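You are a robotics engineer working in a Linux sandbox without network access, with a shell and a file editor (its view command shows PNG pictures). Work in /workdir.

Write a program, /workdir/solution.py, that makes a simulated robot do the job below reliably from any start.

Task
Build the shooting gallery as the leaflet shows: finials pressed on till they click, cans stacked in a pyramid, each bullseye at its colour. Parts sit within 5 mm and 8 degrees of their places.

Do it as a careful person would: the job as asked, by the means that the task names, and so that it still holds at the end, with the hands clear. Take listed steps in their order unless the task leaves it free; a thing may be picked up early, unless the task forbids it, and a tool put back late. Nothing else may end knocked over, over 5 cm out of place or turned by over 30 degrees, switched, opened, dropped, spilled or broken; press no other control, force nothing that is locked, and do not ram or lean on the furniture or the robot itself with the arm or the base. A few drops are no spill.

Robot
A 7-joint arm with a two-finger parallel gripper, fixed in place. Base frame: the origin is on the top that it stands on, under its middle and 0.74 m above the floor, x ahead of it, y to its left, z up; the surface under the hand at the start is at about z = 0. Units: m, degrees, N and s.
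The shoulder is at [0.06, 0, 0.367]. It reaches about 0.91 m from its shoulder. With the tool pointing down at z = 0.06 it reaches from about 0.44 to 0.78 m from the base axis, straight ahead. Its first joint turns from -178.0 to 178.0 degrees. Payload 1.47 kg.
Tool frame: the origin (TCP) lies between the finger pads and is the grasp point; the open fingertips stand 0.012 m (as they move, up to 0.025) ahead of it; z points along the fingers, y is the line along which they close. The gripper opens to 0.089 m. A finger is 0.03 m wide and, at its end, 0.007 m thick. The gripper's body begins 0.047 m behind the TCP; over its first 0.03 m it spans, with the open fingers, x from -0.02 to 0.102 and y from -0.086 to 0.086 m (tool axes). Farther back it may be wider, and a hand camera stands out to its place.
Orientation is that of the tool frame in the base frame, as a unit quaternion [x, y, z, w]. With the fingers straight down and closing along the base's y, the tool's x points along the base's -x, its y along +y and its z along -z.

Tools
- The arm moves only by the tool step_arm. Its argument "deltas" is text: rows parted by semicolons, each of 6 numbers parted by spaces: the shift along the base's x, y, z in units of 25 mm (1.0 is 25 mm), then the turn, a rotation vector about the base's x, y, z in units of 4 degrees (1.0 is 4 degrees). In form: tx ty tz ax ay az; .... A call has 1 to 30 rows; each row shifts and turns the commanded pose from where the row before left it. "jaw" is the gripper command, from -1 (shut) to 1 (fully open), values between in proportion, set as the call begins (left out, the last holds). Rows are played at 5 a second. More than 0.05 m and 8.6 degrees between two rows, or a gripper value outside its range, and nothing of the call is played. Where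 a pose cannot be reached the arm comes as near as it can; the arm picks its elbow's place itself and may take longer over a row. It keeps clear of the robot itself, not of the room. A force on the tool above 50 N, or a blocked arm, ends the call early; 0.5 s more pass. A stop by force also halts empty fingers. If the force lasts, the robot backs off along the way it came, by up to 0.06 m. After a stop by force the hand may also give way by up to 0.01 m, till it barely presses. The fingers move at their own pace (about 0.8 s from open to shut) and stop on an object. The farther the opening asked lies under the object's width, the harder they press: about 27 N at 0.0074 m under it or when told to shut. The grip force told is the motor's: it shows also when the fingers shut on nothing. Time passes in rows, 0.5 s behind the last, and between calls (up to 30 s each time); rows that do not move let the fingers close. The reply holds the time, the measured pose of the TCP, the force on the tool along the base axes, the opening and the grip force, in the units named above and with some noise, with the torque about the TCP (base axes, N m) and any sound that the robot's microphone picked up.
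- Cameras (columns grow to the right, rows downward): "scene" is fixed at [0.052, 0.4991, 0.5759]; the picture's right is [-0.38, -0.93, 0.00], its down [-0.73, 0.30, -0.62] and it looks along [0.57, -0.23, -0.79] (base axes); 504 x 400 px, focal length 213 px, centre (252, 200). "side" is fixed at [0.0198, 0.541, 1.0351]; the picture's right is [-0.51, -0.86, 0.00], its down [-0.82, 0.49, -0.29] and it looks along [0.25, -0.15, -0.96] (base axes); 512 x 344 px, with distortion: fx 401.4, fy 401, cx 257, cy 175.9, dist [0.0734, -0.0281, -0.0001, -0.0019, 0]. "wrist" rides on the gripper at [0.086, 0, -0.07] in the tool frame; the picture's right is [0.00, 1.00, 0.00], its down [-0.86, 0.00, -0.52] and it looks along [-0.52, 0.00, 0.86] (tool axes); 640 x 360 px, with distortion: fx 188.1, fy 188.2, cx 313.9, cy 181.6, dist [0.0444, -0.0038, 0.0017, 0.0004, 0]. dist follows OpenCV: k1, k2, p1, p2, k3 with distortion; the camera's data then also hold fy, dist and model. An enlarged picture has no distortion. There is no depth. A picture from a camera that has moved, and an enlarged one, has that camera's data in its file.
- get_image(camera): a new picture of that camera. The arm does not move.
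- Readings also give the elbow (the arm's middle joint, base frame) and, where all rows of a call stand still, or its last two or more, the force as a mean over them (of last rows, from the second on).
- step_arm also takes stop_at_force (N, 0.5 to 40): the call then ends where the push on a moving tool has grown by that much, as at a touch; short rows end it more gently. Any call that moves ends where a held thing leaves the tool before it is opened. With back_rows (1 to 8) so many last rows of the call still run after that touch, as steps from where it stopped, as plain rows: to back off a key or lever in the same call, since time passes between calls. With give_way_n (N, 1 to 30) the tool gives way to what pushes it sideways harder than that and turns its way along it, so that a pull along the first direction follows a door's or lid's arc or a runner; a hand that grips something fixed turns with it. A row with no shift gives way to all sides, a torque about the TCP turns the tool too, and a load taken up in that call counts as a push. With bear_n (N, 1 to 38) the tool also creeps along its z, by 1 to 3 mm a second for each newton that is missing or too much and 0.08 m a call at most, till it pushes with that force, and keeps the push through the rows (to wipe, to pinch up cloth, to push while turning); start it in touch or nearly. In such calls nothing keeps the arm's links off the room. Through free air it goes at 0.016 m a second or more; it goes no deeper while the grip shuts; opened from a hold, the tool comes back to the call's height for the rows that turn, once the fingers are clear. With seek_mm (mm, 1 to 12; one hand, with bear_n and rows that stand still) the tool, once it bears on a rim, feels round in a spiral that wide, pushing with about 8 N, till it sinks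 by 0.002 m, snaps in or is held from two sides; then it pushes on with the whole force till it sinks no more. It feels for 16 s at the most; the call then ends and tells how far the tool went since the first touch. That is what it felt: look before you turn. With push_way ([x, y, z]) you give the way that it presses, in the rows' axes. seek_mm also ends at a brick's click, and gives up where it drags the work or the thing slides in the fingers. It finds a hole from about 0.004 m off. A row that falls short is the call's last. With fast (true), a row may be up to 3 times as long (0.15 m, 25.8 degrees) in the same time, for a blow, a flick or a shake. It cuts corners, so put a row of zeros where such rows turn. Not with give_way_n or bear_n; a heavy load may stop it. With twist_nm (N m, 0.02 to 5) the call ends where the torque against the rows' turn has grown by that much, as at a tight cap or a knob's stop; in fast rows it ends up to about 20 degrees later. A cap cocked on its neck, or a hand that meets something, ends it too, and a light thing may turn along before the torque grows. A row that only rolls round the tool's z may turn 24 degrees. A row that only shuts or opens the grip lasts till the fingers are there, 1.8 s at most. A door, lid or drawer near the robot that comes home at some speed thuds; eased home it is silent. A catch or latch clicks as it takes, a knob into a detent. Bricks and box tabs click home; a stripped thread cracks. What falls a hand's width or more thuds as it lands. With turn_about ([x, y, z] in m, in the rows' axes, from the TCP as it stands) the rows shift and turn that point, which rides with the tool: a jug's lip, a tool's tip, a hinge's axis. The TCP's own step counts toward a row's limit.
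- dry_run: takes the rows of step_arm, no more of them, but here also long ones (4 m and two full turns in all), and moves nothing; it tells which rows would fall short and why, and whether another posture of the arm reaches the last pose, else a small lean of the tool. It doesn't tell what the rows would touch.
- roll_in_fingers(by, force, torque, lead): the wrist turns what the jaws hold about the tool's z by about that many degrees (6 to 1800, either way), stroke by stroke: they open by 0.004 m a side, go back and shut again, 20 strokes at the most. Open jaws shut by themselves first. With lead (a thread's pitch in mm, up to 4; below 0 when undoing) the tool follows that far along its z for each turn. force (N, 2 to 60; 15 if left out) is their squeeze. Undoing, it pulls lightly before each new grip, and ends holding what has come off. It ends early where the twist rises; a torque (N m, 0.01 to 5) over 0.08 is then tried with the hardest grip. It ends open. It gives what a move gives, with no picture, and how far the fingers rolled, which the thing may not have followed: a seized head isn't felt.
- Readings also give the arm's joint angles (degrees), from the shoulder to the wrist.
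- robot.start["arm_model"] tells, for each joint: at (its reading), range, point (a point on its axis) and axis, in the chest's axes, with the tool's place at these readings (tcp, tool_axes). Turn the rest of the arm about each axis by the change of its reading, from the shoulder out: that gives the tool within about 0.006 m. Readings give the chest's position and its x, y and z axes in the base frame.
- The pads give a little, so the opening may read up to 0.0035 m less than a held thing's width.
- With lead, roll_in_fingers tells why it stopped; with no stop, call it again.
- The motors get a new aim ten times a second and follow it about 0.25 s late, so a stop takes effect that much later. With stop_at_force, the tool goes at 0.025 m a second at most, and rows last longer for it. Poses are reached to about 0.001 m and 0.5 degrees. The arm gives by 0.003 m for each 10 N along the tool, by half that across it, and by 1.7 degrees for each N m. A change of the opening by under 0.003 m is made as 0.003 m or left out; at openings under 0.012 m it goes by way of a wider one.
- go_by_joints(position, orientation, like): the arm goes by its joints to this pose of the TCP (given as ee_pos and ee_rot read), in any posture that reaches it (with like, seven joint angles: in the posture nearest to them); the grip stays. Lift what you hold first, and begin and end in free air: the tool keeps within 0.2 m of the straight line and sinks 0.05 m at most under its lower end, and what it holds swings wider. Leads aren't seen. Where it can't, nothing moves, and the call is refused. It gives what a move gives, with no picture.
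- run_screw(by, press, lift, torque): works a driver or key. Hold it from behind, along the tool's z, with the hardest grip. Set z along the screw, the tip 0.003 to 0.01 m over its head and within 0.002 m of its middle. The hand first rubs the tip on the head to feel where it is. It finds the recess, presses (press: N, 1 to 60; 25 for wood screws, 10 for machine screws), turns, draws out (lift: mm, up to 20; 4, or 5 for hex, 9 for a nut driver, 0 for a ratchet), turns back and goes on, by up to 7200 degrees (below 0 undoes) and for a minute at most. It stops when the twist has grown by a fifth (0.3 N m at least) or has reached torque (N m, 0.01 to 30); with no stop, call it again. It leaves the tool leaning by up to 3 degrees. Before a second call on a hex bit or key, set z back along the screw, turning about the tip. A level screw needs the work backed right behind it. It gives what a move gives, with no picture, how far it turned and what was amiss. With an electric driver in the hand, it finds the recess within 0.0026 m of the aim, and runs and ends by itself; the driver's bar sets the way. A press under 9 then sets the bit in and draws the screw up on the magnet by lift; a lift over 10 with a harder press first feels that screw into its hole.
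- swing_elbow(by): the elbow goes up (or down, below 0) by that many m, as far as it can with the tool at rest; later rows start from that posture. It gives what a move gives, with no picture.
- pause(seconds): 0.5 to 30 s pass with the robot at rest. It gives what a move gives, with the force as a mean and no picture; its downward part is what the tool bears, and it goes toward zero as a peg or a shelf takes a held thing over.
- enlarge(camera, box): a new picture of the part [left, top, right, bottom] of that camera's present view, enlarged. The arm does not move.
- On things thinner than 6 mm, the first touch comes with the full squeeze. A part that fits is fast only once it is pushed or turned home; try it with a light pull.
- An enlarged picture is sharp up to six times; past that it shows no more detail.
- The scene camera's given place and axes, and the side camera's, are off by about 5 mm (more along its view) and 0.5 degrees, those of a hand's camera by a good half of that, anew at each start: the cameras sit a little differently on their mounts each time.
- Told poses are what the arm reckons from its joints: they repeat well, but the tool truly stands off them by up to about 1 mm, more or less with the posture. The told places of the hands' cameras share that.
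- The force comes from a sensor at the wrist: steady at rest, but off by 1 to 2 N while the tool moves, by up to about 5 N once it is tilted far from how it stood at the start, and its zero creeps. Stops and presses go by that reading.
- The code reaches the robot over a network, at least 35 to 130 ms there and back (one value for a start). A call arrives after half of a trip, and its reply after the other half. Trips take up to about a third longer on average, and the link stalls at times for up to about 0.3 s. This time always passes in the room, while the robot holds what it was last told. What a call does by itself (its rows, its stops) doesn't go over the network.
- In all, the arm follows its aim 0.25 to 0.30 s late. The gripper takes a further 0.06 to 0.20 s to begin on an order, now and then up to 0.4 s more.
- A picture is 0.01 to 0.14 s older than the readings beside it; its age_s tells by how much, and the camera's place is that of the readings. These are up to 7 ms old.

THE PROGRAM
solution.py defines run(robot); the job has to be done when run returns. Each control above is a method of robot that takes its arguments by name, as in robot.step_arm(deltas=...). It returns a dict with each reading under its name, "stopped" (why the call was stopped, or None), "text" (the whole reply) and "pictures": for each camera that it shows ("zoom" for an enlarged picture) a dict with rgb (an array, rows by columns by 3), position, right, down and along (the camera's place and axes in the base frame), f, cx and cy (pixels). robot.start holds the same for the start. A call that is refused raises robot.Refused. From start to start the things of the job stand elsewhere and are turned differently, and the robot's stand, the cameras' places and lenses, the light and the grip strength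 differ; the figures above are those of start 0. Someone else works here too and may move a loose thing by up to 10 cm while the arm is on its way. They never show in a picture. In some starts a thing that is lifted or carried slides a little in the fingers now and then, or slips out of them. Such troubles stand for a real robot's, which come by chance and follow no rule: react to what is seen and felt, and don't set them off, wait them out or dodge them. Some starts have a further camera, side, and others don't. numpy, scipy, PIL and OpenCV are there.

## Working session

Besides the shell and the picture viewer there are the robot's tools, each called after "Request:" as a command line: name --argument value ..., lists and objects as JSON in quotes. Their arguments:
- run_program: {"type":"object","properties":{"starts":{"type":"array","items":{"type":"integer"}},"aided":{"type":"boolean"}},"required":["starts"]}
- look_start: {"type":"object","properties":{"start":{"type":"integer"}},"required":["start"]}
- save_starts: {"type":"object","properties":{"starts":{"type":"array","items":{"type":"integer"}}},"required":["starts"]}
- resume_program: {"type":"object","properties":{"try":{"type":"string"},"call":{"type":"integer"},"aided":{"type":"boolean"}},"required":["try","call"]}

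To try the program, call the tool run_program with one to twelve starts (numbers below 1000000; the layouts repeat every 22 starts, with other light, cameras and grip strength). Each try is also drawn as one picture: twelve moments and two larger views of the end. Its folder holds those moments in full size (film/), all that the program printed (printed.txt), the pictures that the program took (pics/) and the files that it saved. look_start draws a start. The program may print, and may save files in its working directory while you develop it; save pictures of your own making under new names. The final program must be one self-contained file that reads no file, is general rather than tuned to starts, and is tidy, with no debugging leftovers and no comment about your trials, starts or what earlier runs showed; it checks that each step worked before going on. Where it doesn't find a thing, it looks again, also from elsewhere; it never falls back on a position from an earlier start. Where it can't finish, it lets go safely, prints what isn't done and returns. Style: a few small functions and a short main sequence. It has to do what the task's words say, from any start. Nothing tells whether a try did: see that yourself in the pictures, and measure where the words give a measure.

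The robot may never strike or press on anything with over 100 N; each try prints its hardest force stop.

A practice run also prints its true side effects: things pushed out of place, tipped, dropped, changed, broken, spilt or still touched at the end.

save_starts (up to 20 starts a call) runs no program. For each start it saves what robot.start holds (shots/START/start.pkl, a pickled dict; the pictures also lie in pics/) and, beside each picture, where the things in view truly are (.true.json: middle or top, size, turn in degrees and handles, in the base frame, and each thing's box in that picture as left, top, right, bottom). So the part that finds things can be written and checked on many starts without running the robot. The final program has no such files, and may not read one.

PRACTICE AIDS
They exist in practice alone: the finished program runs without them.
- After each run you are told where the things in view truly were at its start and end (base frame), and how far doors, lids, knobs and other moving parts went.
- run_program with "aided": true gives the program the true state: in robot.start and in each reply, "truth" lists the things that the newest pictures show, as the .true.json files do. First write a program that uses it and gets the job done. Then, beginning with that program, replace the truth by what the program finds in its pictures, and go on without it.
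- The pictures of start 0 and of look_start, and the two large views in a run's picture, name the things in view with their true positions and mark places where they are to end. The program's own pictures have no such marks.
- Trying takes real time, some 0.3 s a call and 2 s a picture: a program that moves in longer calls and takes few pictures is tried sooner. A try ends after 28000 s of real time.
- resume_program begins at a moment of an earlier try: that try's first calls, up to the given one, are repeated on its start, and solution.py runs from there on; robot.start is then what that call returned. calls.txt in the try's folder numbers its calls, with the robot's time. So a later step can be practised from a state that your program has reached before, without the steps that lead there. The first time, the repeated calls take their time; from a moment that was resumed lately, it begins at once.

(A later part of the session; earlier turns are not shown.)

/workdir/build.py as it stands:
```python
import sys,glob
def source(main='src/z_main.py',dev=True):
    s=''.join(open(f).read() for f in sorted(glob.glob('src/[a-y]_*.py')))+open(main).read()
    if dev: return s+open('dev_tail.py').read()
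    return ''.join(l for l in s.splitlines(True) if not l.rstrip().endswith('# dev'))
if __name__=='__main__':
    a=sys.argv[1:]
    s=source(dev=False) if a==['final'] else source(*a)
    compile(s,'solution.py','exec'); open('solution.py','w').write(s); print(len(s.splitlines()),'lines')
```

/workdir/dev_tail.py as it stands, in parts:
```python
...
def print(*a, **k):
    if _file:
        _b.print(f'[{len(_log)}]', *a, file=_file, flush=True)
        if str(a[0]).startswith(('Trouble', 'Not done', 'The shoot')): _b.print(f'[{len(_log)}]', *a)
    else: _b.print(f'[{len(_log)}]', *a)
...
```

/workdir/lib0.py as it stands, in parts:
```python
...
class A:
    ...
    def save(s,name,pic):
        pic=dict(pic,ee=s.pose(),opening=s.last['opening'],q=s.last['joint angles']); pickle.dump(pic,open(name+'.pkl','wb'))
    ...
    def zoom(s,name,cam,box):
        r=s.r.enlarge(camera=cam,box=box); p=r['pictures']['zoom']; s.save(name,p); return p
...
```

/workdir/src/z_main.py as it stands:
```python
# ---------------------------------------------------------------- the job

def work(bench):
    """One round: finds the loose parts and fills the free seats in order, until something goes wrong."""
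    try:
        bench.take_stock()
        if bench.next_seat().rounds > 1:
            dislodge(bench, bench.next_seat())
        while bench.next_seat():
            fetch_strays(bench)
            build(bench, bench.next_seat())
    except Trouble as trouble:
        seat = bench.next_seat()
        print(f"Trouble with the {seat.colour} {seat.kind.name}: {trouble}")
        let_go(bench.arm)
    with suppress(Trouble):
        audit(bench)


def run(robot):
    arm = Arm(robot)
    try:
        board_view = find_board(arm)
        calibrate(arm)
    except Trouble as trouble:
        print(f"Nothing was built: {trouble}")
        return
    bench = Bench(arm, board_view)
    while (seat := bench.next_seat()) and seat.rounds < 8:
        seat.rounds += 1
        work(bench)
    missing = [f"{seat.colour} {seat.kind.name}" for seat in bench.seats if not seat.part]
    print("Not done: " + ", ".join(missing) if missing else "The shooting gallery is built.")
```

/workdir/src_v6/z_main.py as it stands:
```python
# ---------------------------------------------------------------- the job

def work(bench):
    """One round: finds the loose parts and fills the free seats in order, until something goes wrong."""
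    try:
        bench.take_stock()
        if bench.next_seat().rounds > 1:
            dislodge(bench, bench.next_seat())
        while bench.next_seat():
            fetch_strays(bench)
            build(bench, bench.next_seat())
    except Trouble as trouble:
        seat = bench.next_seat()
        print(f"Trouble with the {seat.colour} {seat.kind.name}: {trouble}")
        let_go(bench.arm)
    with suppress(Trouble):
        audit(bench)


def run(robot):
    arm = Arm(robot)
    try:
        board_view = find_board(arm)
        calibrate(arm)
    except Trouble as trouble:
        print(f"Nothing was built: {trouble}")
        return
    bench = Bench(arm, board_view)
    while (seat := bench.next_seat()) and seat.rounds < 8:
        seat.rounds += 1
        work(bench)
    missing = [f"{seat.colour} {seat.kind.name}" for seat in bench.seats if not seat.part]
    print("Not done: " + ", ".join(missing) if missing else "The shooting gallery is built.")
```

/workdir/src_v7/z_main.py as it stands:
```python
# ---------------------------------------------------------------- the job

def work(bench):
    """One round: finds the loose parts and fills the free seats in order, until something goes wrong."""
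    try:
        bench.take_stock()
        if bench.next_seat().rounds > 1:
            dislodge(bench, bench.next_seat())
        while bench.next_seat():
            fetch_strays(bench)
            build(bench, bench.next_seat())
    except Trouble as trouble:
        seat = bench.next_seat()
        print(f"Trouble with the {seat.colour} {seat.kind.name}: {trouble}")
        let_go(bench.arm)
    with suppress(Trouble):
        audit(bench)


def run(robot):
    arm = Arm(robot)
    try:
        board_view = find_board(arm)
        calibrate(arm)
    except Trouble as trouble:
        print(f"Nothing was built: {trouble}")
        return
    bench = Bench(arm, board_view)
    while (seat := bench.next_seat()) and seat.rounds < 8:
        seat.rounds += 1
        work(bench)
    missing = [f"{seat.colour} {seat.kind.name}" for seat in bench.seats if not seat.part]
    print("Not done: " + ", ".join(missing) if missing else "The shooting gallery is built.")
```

```bash
cd /workdir && cp -r src src_v8 && python3 build.py final && cp solution.py final_b.py && awk 'length>120{print FILENAME": "FNR": "length}' solution.py; grep -n "print(" solution.py; grep -n -i "# dev\|_shot\|truth\|open(" solution.py; python3 -m pyflakes solution.py 2>&1 | head; diff <(cat final_a.py) solution.py | head -150
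```

```text
1926 lines
1907:        print(f"Trouble with the {seat.colour} {seat.kind.name}: {trouble}")
1919:        print(f"Nothing was built: {trouble}")
1926:    print("Not done: " + ", ".join(missing) if missing else "The shooting gallery is built.")
python3.13: No module named pyflakes
663c663
<     """The seat in the holder in which this bullseye stands."""
---
>     """The seat in the holder in which this slat or bullseye stands."""
664a665,666
>     if part.kind is SLAT:
>         return Seat(SLAT, part.colour, at(x, y) @ turn(z=90 * round(heading(part.pose[:, 0]) / 90)), 12, 5)
1181a1184,1191
>     def free_slots(self, kind):
>         return [free for free in self.slots if free.kind is kind and self.room_for(kind, free.pose)]
> 
>     def guided(self, part):
>         """How far a part that is in or over a seat of the gallery has to be lifted to come out of its guides."""
>         offsets = [(seat.depth, part.pose[:3, 3] - seat.pose[:3, 3]) for seat in self.seats if seat.kind is part.kind]
>         return max([0, *(depth - offset[2] for depth, offset in offsets if norm(offset[:2]) < 10)])
> 
1357c1367
<             self.slots = [slot(part) for part in standing if part.kind is BULLSEYE]
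---
>             self.slots = [slot(part) for part in standing if part.kind in (SLAT, BULLSEYE)]
1387a1398,1403
>     @property
>     def sag(self):
>         """How far the end of a slat or of the beam may come to hang down if it turns in the fingers."""
>         kind = self.part.kind
>         return 0.45 * np.abs(coordinates(self.grip, kind.skin)[0]).max() if kind in (SLAT, BEAM) else 0
> 
1517c1533
<         return choose_grip(bench, part, pose, [free for free in bench.slots if bench.room_for(BULLSEYE, free.pose)])
---
>         return choose_grip(bench, part, pose, bench.free_slots(BULLSEYE))
1541a1558,1564
> def holder_plan(bench, part):
>     """A plan that returns a part to a holder."""
>     if plan := choose_grip(bench, part, part.pose, bench.free_slots(part.kind)):
>         return plan
>     raise NoRoom("there is no way to put it aside")
> 
> 
1634a1658
> NUDGES = [(0, 0), (0, 0), (1.5, 0), (-1.5, 0), (0, 1.2), (0, -1.2)]
1681c1705
<     arm, offset = bench.arm, plan.part.pose[:3, 3] - plan.seat.pose[:3, 3]
---
>     arm = bench.arm
1691,1692c1715
<     guided = plan.seat.depth - offset[2] if norm(offset[:2]) < 10 else 0
<     must(arm.move(at(z=18 + max(guided, 0)) @ plan.pick, 5))
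---
>     must(arm.move(at(z=18 + bench.guided(plan.part)) @ plan.pick, 5))
1708a1732,1733
>     if kind is SLAT and seat in bench.seats and max(worth for _, worth in fits[:2]) < 0.68 - 0.05 * seat.rounds:
>         raise Trouble("it has turned in the fingers")
1730,1731c1755,1757
<     bench.travel(at(z=plan.drop + seat.depth + 30) @ seat.pose @ inv(held), load=(part, held))
<     for x, y in ((0, 0), (0, 0), (1.2, 0), (-1.2, 0), (0, 1.2), (0, -1.2)):
---
>     raised = at(z=plan.drop + seat.depth + 30 + plan.sag)
>     bench.travel(arm.within_reach(raised @ seat.pose @ inv(held)), load=(part, held))
>     for x, y in NUDGES:
1740c1766
<         must(arm.move(at(z=seat.depth + 30) @ goal @ inv(held), 10))
---
>         must(arm.move(raised @ goal @ inv(held), 10))
1763c1789
<         bench.travel(at(z=HOVER) @ plan.pick, load=(plan.part, held))
---
>         bench.travel(bench.arm.within_reach(at(z=HOVER + plan.sag) @ plan.pick), load=(plan.part, held))
1826a1853,1860
> def clear_slats(bench):
>     """Takes the slats out of the grooves again, the top one first, so that a post can be set right."""
>     for seat in (seat for seat in bench.seats[::-1] if seat.kind is SLAT):
>         part, seat.part = next(iter(bench.loose(SLAT, seat.colour)), seat.part), None
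>         if part and bench.guided(part):
>             carry(bench, lambda: holder_plan(bench, part))
> 
> 
1828a1863,1864
>     if seat.kind is POST and not bench.missing(POST, seat.colour):
>         clear_slats(bench)
1843,1844c1879,1881
<     """Frees the seats of cans and bullseyes that are no longer in place."""
<     seats = [seat for seat in bench.seats if seat.part and seat.kind in (CAN, BULLSEYE)]
---
>     """Frees the seats of cans and bullseyes that are no longer in place, and of posts till the beam holds them."""
>     kinds = (CAN, BULLSEYE) if any(seat.part and seat.kind is BEAM for seat in bench.seats) else [POST]
>     seats = [seat for seat in bench.seats if seat.part and seat.kind in kinds]
1850a1888,1891
>         if seat.kind is POST and not seat.part:
>             part.pose = at(z=seat.depth) @ seat.pose
>             with suppress(Trouble):
>                 sight(bench, part, [8, 8, 0.5, 0.5, 0.5])
```

Request:
run_program --starts '[144,145,146,147,148,149]'

```text
start 144: the program ran to its end; ended at 1627 s after 843 calls; force stops 0; side effects: none; picture: runs/040_start144/film.png
truly, at the start (base frame, m): grooved post middle [0.366, 0.232, 0.086], turned -45.0 degrees; grooved post middle [0.663, -0.065, 0.086], turned 135.0 degrees; green back slat middle [0.506, 0.074, 0.029], turned -45.0 degrees; teal back slat middle [0.2, 0.243, 0.029], turned 45.0 degrees; blue back slat middle [0.534, 0.103, 0.029], turned -45.0 degrees; red roof beam middle [0.674, -0.231, 0.017], turned 45.0 degrees; yellow bullseye middle [0.179, 0.136, 0.043], turned -45.0 degrees; red bullseye middle [0.301, 0.156, 0.043], turned -45.0 degrees; blue bullseye middle [0.25, 0.207, 0.043], turned -45.0 degrees; green bullseye middle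 [0.23, 0.086, 0.043], turned -45.0 degrees; orange toy can middle [0.605, -0.113, 0.025], turned -45.0 degrees; orange toy can middle [0.652, -0.16, 0.025], turned -45.0 degrees; orange toy can middle [0.556, -0.163, 0.025], turned -45.0 degrees; orange toy can middle [0.602, -0.209, 0.025], turned -45.0 degrees; orange toy can middle [0.506, -0.212, 0.025], turned -45.0 degrees; orange toy can middle [0.553, -0.259, 0.025], turned -45.0 degrees
truly, at the end (base frame, m): grooved post middle [0.373, 0.111, 0.089], turned -45.0 degrees; grooved post middle [0.543, -0.059, 0.089], turned 135.0 degrees; green back slat middle [0.458, 0.026, 0.047], turned -45.0 degrees; teal back slat middle [0.459, 0.026, 0.083], turned -45.0 degrees; blue back slat middle [0.458, 0.027, 0.119], turned -45.0 degrees; red roof beam middle [0.458, 0.026, 0.145], turned -45.0 degrees; yellow bullseye middle [0.319, 0.015, 0.046], turned 135.0 degrees; red bullseye middle [0.361, -0.028, 0.046], turned -45.0 degrees; blue bullseye middle [0.403, -0.07, 0.046], turned 135.0 degrees; green bullseye middle [0.447, -0.112, 0.046], turned -45.0 degrees; orange toy can middle [0.419, -0.013, 0.061], turned -23.0 degrees; orange toy can middle [0.428, -0.023, 0.089], turned 175.0 degrees; orange toy can middle [0.396, 0.007, 0.061], turned 16.0 degrees; orange toy can middle [0.407, -0.003, 0.089], turned 26.0 degrees; orange toy can middle [0.438, -0.033, 0.061], turned -155.0 degrees; orange toy can middle [0.418, -0.013, 0.117], turned 25.0 degrees
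Trouble with the white finial: the arm was stopped in row 19: the held thing left the tool
Trouble with the white finial: the arm was stopped in row 12: the held thing left the tool
The shooting gallery is built.

start 145: the program ran to its end; ended at 1596 s after 841 calls; force stops 0; side effects: none; picture: runs/040_start145/film.png
truly, at the start (base frame, m): grooved post middle [0.555, -0.423, 0.086], turned -180.0 degrees; grooved post middle [0.135, -0.423, 0.086], turned 0.0 degrees; green back slat middle [0.345, -0.41, 0.029], turned -180.0 degrees; teal back slat middle [0.68, -0.313, 0.029], turned -90.0 degrees; blue back slat middle [0.345, -0.45, 0.029], turned -180.0 degrees; red roof beam middle [0.01, -0.313, 0.017], turned -90.0 degrees; yellow bullseye middle [0.62, -0.223, 0.043], turned -180.0 degrees; red bullseye middle [0.548, -0.323, 0.043], turned -180.0 degrees; blue bullseye middle [0.62, -0.323, 0.043], turned -180.0 degrees; green bullseye middle [0.548, -0.223, 0.043], turned -180.0 degrees; orange toy can middle [0.142, -0.348, 0.025], turned -180.0 degrees; orange toy can middle [0.056, -0.323, 0.025], turned -67.0 degrees; orange toy can middle [0.156, -0.253, 0.025], turned -54.0 degrees; orange toy can middle [0.076, -0.278, 0.025], turned -180.0 degrees; orange toy can middle [0.142, -0.208, 0.025], turned -180.0 degrees; orange toy can middle [0.076, -0.208, 0.025], turned -180.0 degrees
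truly, at the end (base frame, m): grooved post middle [0.465, -0.342, 0.089], turned -180.0 degrees; grooved post middle [0.225, -0.342, 0.089], turned 0.0 degrees; green back slat middle [0.345, -0.343, 0.047], turned -180.0 degrees; teal back slat middle [0.345, -0.342, 0.083], turned 0.0 degrees; blue back slat middle [0.346, -0.343, 0.119], turned -180.0 degrees; red roof beam middle [0.345, -0.343, 0.145], turned 0.0 degrees; yellow bullseye middle [0.435, -0.236, 0.046], turned -180.0 degrees; red bullseye middle [0.375, -0.236, 0.046], turned -180.0 degrees; blue bullseye middle [0.315, -0.237, 0.046], turned 0.0 degrees; green bullseye middle [0.255, -0.237, 0.046], turned 180.0 degrees; orange toy can middle [0.344, -0.288, 0.061], turned -50.0 degrees; orange toy can middle [0.345, -0.287, 0.117], turned -67.0 degrees; orange toy can middle [0.316, -0.286, 0.061], turned 15.0 degrees; orange toy can middle [0.331, -0.286, 0.089], turned -100.0 degrees; orange toy can middle [0.373, -0.287, 0.061], turned -49.0 degrees; orange toy can middle [0.358, -0.286, 0.089], turned -70.0 degrees
Trouble with the white finial: the arm was stopped in row 19: the held thing left the tool
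Trouble with the white finial: it is not where it should be
Trouble with the orange can: the arm was stopped in row 4: the held thing left the tool
The shooting gallery is built.

start 146: the program ran to its end; ended at 1223 s after 665 calls; force stops 0; side effects: none; picture: runs/040_start146/film.png
truly, at the start (base frame, m): grooved post middle [0.555, -0.423, 0.086], turned -180.0 degrees; grooved post middle [0.135, -0.423, 0.086], turned 0.0 degrees; green back slat middle [0.345, -0.41, 0.029], turned 180.0 degrees; teal back slat middle [0.68, -0.313, 0.029], turned -90.0 degrees; blue back slat middle [0.345, -0.45, 0.029], turned 180.0 degrees; red roof beam middle [0.01, -0.313, 0.017], turned -90.0 degrees; yellow bullseye middle [0.62, -0.223, 0.043], turned 180.0 degrees; red bullseye middle [0.548, -0.323, 0.043], turned 180.0 degrees; blue bullseye middle [0.62, -0.323, 0.043], turned 180.0 degrees; green bullseye middle [0.548, -0.223, 0.043], turned 180.0 degrees; orange toy can middle [0.142, -0.348, 0.025], turned 180.0 degrees; orange toy can middle [0.088, -0.378, 0.025], turned 170.0 degrees; orange toy can middle [0.142, -0.278, 0.025], turned 180.0 degrees; orange toy can middle [0.053, -0.289, 0.025], turned 99.0 degrees; orange toy can middle [0.142, -0.208, 0.025], turned 180.0 degrees; orange toy can middle [0.076, -0.208, 0.025], turned 180.0 degrees
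truly, at the end (base frame, m): grooved post middle [0.465, -0.342, 0.089], turned 180.0 degrees; grooved post middle [0.225, -0.342, 0.089], turned 0.0 degrees; green back slat middle [0.344, -0.343, 0.047], turned -180.0 degrees; teal back slat middle [0.345, -0.342, 0.083], turned 0.0 degrees; blue back slat middle [0.345, -0.342, 0.119], turned -180.0 degrees; red roof beam middle [0.346, -0.342, 0.145], turned 0.0 degrees; yellow bullseye middle [0.435, -0.236, 0.046], turned -180.0 degrees; red bullseye middle [0.375, -0.236, 0.046], turned -180.0 degrees; blue bullseye middle [0.315, -0.236, 0.046], turned 0.0 degrees; green bullseye middle [0.255, -0.236, 0.046], turned -180.0 degrees; orange toy can middle [0.345, -0.287, 0.061], turned -1.0 degrees; orange toy can middle [0.33, -0.287, 0.089], turned 160.0 degrees; orange toy can middle [0.316, -0.286, 0.061], turned 109.0 degrees; orange toy can middle [0.345, -0.286, 0.117], turned 110.0 degrees; orange toy can middle [0.373, -0.286, 0.061], turned -139.0 degrees; orange toy can middle [0.36, -0.287, 0.089], turned -60.0 degrees
Trouble with the orange can: the arm was stopped in row 6: the held thing left the tool
The shooting gallery is built.

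start 147: the program ran to its end; ended at 1236 s after 659 calls; force stops 0; side effects: none; picture: runs/040_start147/film.png
truly, at the start (base frame, m): grooved post middle [0.605, -0.373, 0.086], turned -180.0 degrees; grooved post middle [0.185, -0.373, 0.086], turned 0.0 degrees; green back slat middle [0.395, -0.36, 0.029], turned -180.0 degrees; teal back slat middle [0.73, -0.263, 0.029], turned -90.0 degrees; blue back slat middle [0.395, -0.4, 0.029], turned -180.0 degrees; red roof beam middle [0.06, -0.263, 0.017], turned -90.0 degrees; yellow bullseye middle [0.67, -0.173, 0.043], turned -180.0 degrees; red bullseye middle [0.598, -0.273, 0.043], turned -180.0 degrees; blue bullseye middle [0.67, -0.273, 0.043], turned -180.0 degrees; green bullseye middle [0.598, -0.173, 0.043], turned -180.0 degrees; orange toy can middle [0.192, -0.298, 0.025], turned -180.0 degrees; orange toy can middle [0.142, -0.305, 0.025], turned 88.0 degrees; orange toy can middle [0.192, -0.228, 0.025], turned -180.0 degrees; orange toy can middle [0.126, -0.228, 0.025], turned -180.0 degrees; orange toy can middle [0.192, -0.158, 0.025], turned -180.0 degrees; orange toy can middle [0.126, -0.158, 0.025], turned -180.0 degrees
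truly, at the end (base frame, m): grooved post middle [0.515, -0.292, 0.089], turned -180.0 degrees; grooved post middle [0.275, -0.292, 0.089], turned 0.0 degrees; green back slat middle [0.395, -0.293, 0.047], turned -180.0 degrees; teal back slat middle [0.395, -0.293, 0.083], turned 0.0 degrees; blue back slat middle [0.395, -0.293, 0.119], turned -180.0 degrees; red roof beam middle [0.396, -0.292, 0.145], turned 0.0 degrees; yellow bullseye middle [0.485, -0.186, 0.046], turned -180.0 degrees; red bullseye middle [0.425, -0.186, 0.046], turned -180.0 degrees; blue bullseye middle [0.365, -0.186, 0.046], turned -180.0 degrees; green bullseye middle [0.305, -0.186, 0.046], turned -180.0 degrees; orange toy can middle [0.395, -0.237, 0.061], turned 20.0 degrees; orange toy can middle [0.38, -0.236, 0.089], turned 119.0 degrees; orange toy can middle [0.365, -0.237, 0.061], turned -20.0 degrees; orange toy can middle [0.41, -0.237, 0.089], turned -80.0 degrees; orange toy can middle [0.424, -0.237, 0.061], turned -160.0 degrees; orange toy can middle [0.395, -0.236, 0.117], turned 170.0 degrees
Trouble with the blue slat: it has turned in the fingers
The shooting gallery is built.

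start 148: the program ran to its end; ended at 1229 s after 627 calls; force stops 0; side effects: none; picture: runs/040_start148/film.png
truly, at the start (base frame, m): grooved post middle [0.366, 0.232, 0.086], turned -45.0 degrees; grooved post middle [0.663, -0.065, 0.086], turned 135.0 degrees; green back slat middle [0.506, 0.074, 0.029], turned -45.0 degrees; teal back slat middle [0.2, 0.243, 0.029], turned 45.0 degrees; blue back slat middle [0.534, 0.103, 0.029], turned -45.0 degrees; red roof beam middle [0.674, -0.231, 0.017], turned 45.0 degrees; yellow bullseye middle [0.179, 0.136, 0.043], turned -45.0 degrees; red bullseye middle [0.301, 0.156, 0.043], turned -45.0 degrees; blue bullseye middle [0.25, 0.207, 0.043], turned -45.0 degrees; green bullseye middle [0.23, 0.086, 0.043], turned -45.0 degrees; orange toy can middle [0.605, -0.113, 0.025], turned -45.0 degrees; orange toy can middle [0.652, -0.16, 0.025], turned -45.0 degrees; orange toy can middle [0.556, -0.163, 0.025], turned -45.0 degrees; orange toy can middle [0.602, -0.209, 0.025], turned -45.0 degrees; orange toy can middle [0.506, -0.212, 0.025], turned -45.0 degrees; orange toy can middle [0.553, -0.259, 0.025], turned -45.0 degrees
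truly, at the end (base frame, m): grooved post middle [0.373, 0.111, 0.089], turned -45.0 degrees; grooved post middle [0.543, -0.059, 0.089], turned 135.0 degrees; green back slat middle [0.458, 0.025, 0.047], turned -45.0 degrees; teal back slat middle [0.458, 0.026, 0.083], turned -45.0 degrees; blue back slat middle [0.457, 0.027, 0.119], turned -45.0 degrees; red roof beam middle [0.459, 0.026, 0.145], turned -45.0 degrees; yellow bullseye middle [0.318, 0.015, 0.046], turned 135.0 degrees; red bullseye middle [0.361, -0.027, 0.046], turned -45.0 degrees; blue bullseye middle [0.403, -0.07, 0.046], turned 135.0 degrees; green bullseye middle [0.446, -0.113, 0.046], turned -44.0 degrees; orange toy can middle [0.418, -0.013, 0.061], turned -24.0 degrees; orange toy can middle [0.428, -0.024, 0.089], turned 175.0 degrees; orange toy can middle [0.397, 0.008, 0.061], turned 15.0 degrees; orange toy can middle [0.408, -0.003, 0.089], turned 26.0 degrees; orange toy can middle [0.439, -0.033, 0.061], turned -155.0 degrees; orange toy can middle [0.417, -0.014, 0.117], turned 34.0 degrees
The shooting gallery is built.

start 149: the program ran to its end; ended at 1089 s after 590 calls; force stops 0; side effects: none; picture: runs/040_start149/film.png
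truly, at the start (base frame, m): grooved post middle [0.605, -0.373, 0.086], turned -180.0 degrees; grooved post middle [0.185, -0.373, 0.086], turned 0.0 degrees; green back slat middle [0.395, -0.36, 0.029], turned 180.0 degrees; teal back slat middle [0.73, -0.263, 0.029], turned -90.0 degrees; blue back slat middle [0.395, -0.4, 0.029], turned 180.0 degrees; red roof beam middle [0.06, -0.263, 0.017], turned -90.0 degrees; yellow bullseye middle [0.67, -0.173, 0.043], turned 180.0 degrees; red bullseye middle [0.598, -0.273, 0.043], turned 180.0 degrees; blue bullseye middle [0.67, -0.273, 0.043], turned 180.0 degrees; green bullseye middle [0.598, -0.173, 0.043], turned 180.0 degrees; orange toy can middle [0.233, -0.359, 0.025], turned -170.0 degrees; orange toy can middle [0.13, -0.311, 0.025], turned 109.0 degrees; orange toy can middle [0.215, -0.202, 0.025], turned -19.0 degrees; orange toy can middle [0.124, -0.25, 0.025], turned 76.0 degrees; orange toy can middle [0.192, -0.158, 0.025], turned 180.0 degrees; orange toy can middle [0.126, -0.158, 0.025], turned 180.0 degrees
truly, at the end (base frame, m): grooved post middle [0.515, -0.292, 0.089], turned -180.0 degrees; grooved post middle [0.275, -0.292, 0.089], turned 0.0 degrees; green back slat middle [0.395, -0.292, 0.047], turned -180.0 degrees; teal back slat middle [0.395, -0.292, 0.083], turned 0.0 degrees; blue back slat middle [0.395, -0.292, 0.119], turned -180.0 degrees; red roof beam middle [0.396, -0.292, 0.145], turned 0.0 degrees; yellow bullseye middle [0.485, -0.186, 0.046], turned -180.0 degrees; red bullseye middle [0.425, -0.186, 0.046], turned -180.0 degrees; blue bullseye middle [0.365, -0.186, 0.046], turned -179.0 degrees; green bullseye middle [0.305, -0.186, 0.046], turned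 -180.0 degrees; orange toy can middle [0.394, -0.236, 0.061], turned -111.0 degrees; orange toy can middle [0.41, -0.236, 0.089], turned -141.0 degrees; orange toy can middle [0.366, -0.237, 0.061], turned 51.0 degrees; orange toy can middle [0.381, -0.237, 0.089], turned -144.0 degrees; orange toy can middle [0.424, -0.236, 0.061], turned -140.0 degrees; orange toy can middle [0.394, -0.236, 0.117], turned -100.0 degrees
The shooting gallery is built.
```

```bash
cd /workdir && ls runs/040_start144 runs/040_start144/film && cat chk.sh && python3 -c "
from PIL import Image
print(Image.open('runs/040_start144/film.png').size)"
```

```text
runs/040_start144:
calls.txt
film
film.png
pics
printed.txt
solution.py

runs/040_start144/film:
00_0s.png
01_38s.png
02_129s.png
03_185s.png
04_261s.png
05_368s.png
06_570s.png
07_784s.png
08_985s.png
09_1155s.png
10_1422s.png
11_1627s.png
#!/bin/bash
# chk.sh runprefix : odd events, clicks, worst results
for d in runs/$1_*; do
  echo "== $d snaps $(grep -c "'heard': 'snap" $d/log.txt) $(python3 - $d <<'PY'
import re,sys
import numpy as np
w={}
for l in open(sys.argv[1]+'/log.txt'):
    m=re.search(r'RESULT (\w+) (\w+) \[(.*)\]',l)
    if m:
        e=np.array(m[3].split(),float); w.setdefault(m[1],[]).append((np.linalg.norm(e[:3]),np.linalg.norm(e[3:])))
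print(' '.join('%s %.1f/%.1f'%(k,*np.max(v,0)) for k,v in w.items()))
PY
)"
  grep -E '^\[[0-9]+\] +!|REFUSED|Error' $d/log.txt | grep -v "'heard': 'snap'}" | cut -c1-170 | head -${2:-6}
done
(1280, 1000)
```

View /workdir/runs/040_start144/film.png

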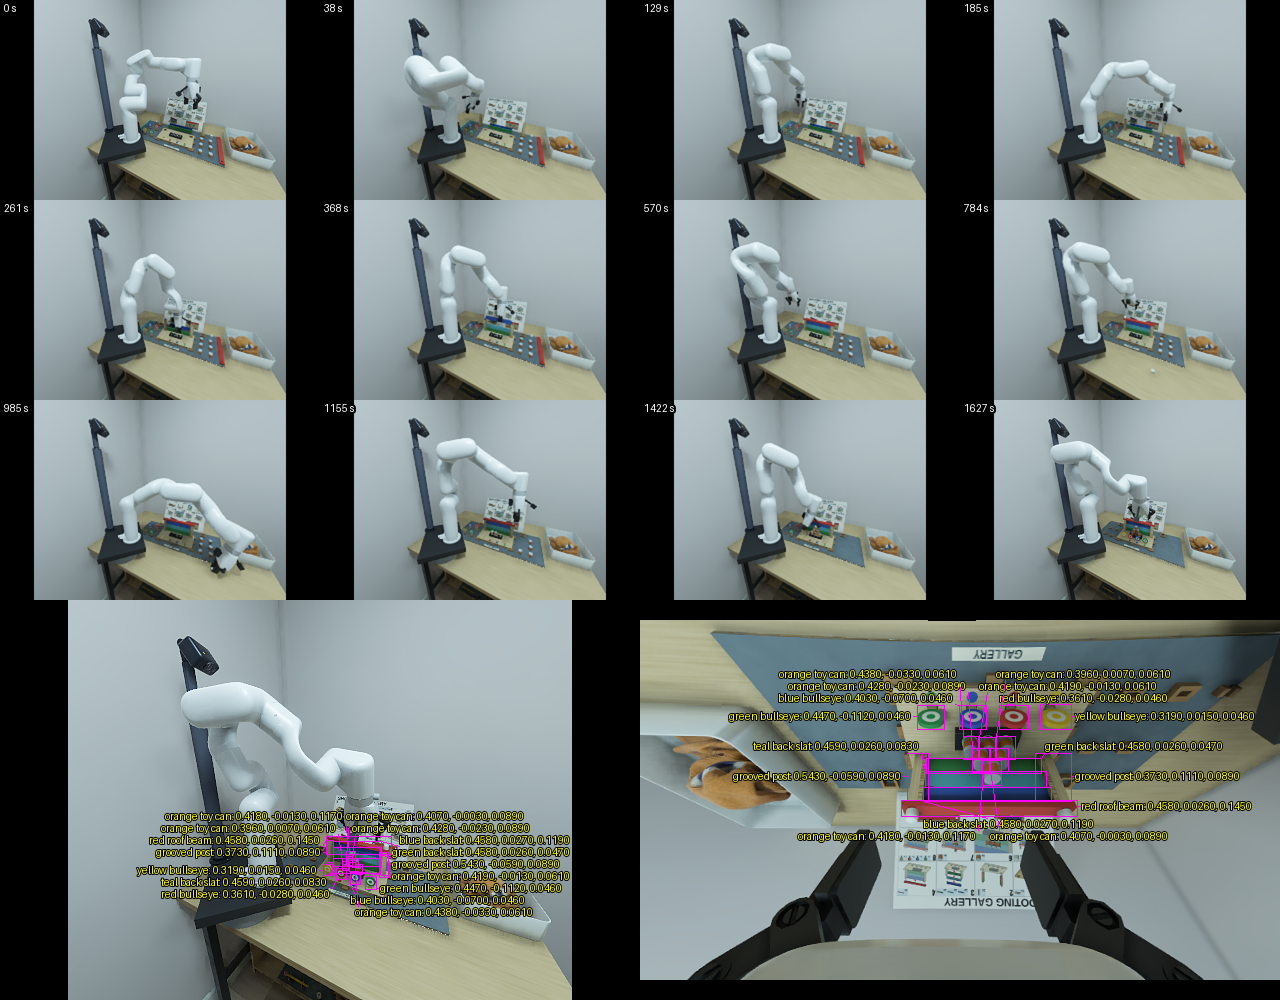

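```bash
cd /workdir && cat > endv.py <<'EOF'
import sys,glob,os
from PIL import Image,ImageDraw
runs=sorted(sum((glob.glob('runs/%s*'%p) for p in sys.argv[1:]),[]))
W,H=600,340
im=Image.new('RGB',(W*2,H*((len(runs)+1)//2)))
for i,r in enumerate(runs):
    f=sorted(glob.glob(r+'/pics/*wrist.png'),key=lambda s:int(os.path.basename(s).split('_')[0]))[-1]
    a=Image.open(f).convert('RGB').crop((190,50,490,220)).resize((W,H),Image.LANCZOS)
    ImageDraw.Draw(a).text((4,4),r[5:]+' '+os.path.basename(f),fill='yellow')
    im.paste(a,(i%2*W,i//2*H))
im.save('v/a.png')
EOF
python3 endv.py 040; for d in runs/040*; do echo $d $(grep -c -i snap $d/calls.txt); done; head -5 runs/040_start144/calls.txt | cut -c1-200; ls runs/040_start144/pics | tail -5
```

```text
runs/040_start144 0
runs/040_start145 0
runs/040_start146 0
runs/040_start147 0
runs/040_start148 0
runs/040_start149 0
1 1.0 s step_arm
2 4.3 s go_by_joints
3 4.4 s get_image
4 6.7 s step_arm
5 6.8 s get_image
899_zoom.png
900_zoom.json
900_zoom.png
901_zoom.json
901_zoom.png
```

View /workdir/v/a.png

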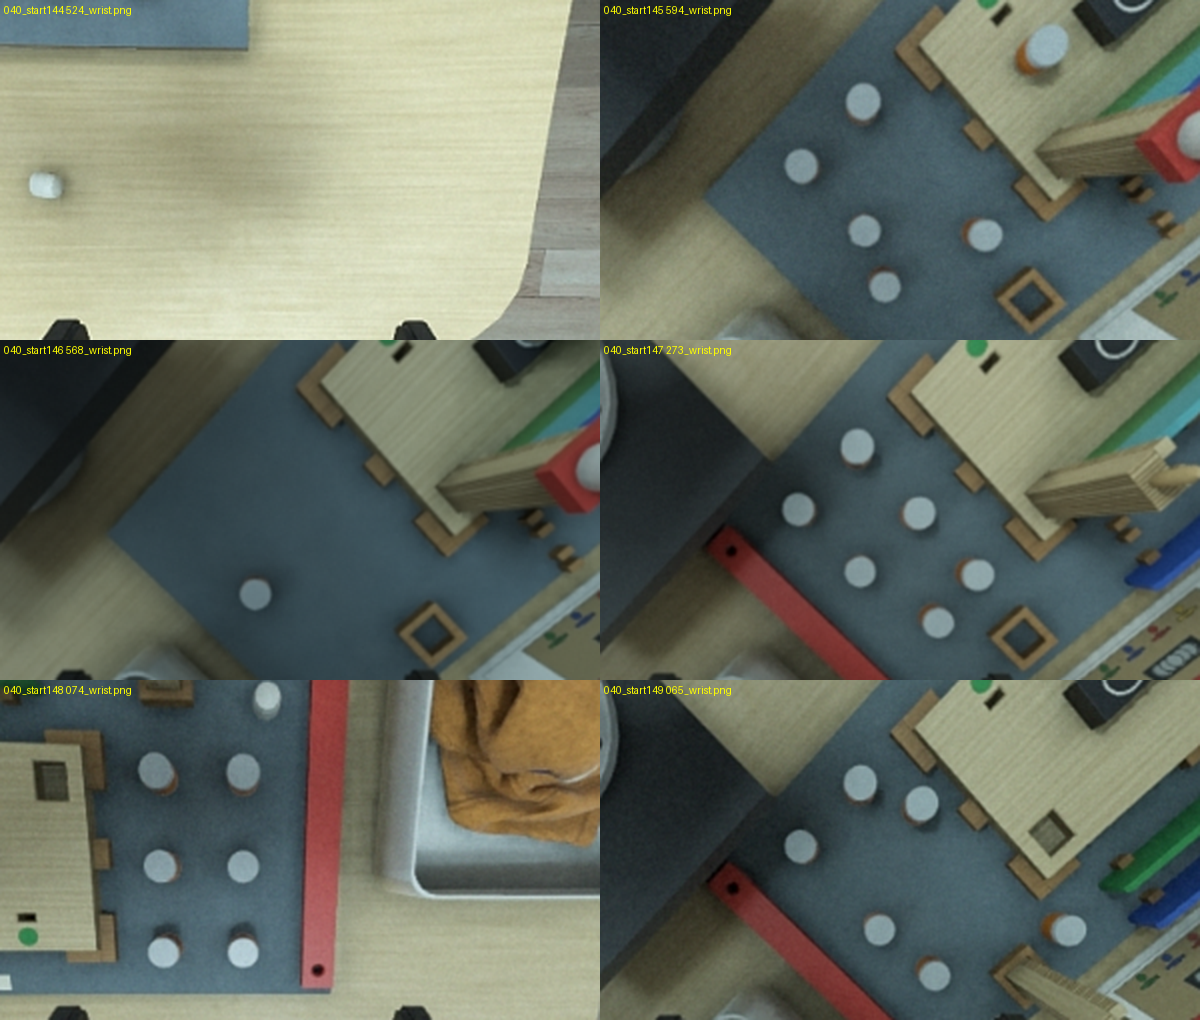

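```bash
cd /workdir && cat > endv.py <<'EOF'
import sys,glob,os
from PIL import Image,ImageDraw
runs=sorted(sum((glob.glob('runs/%s*'%p) for p in sys.argv[1:]),[]))
W,H=620,250
im=Image.new('RGB',(W*2,H*((len(runs)+1)//2)))
for i,r in enumerate(runs):
    f=sorted(glob.glob(r+'/pics/*zoom.png'),key=lambda s:int(os.path.basename(s).split('_')[0]))[-1]
    z=Image.open(f).convert('RGB'); z.thumbnail((W-370,H))
    a=Image.open(r+'/film.png').convert('RGB').crop((860,680,1120,856)).resize((370,H),Image.LANCZOS)
    ImageDraw.Draw(a).text((4,4),r[5:],fill='white')
    im.paste(a,(i%2*W,i//2*H)); im.paste(z,(i%2*W+370,i//2*H))
im.save('v/a.png')
print(Image.open(sorted(glob.glob(r+'/film/*'))[-1]).size)
EOF
python3 endv.py 040
```

```text
(640, 400)
```

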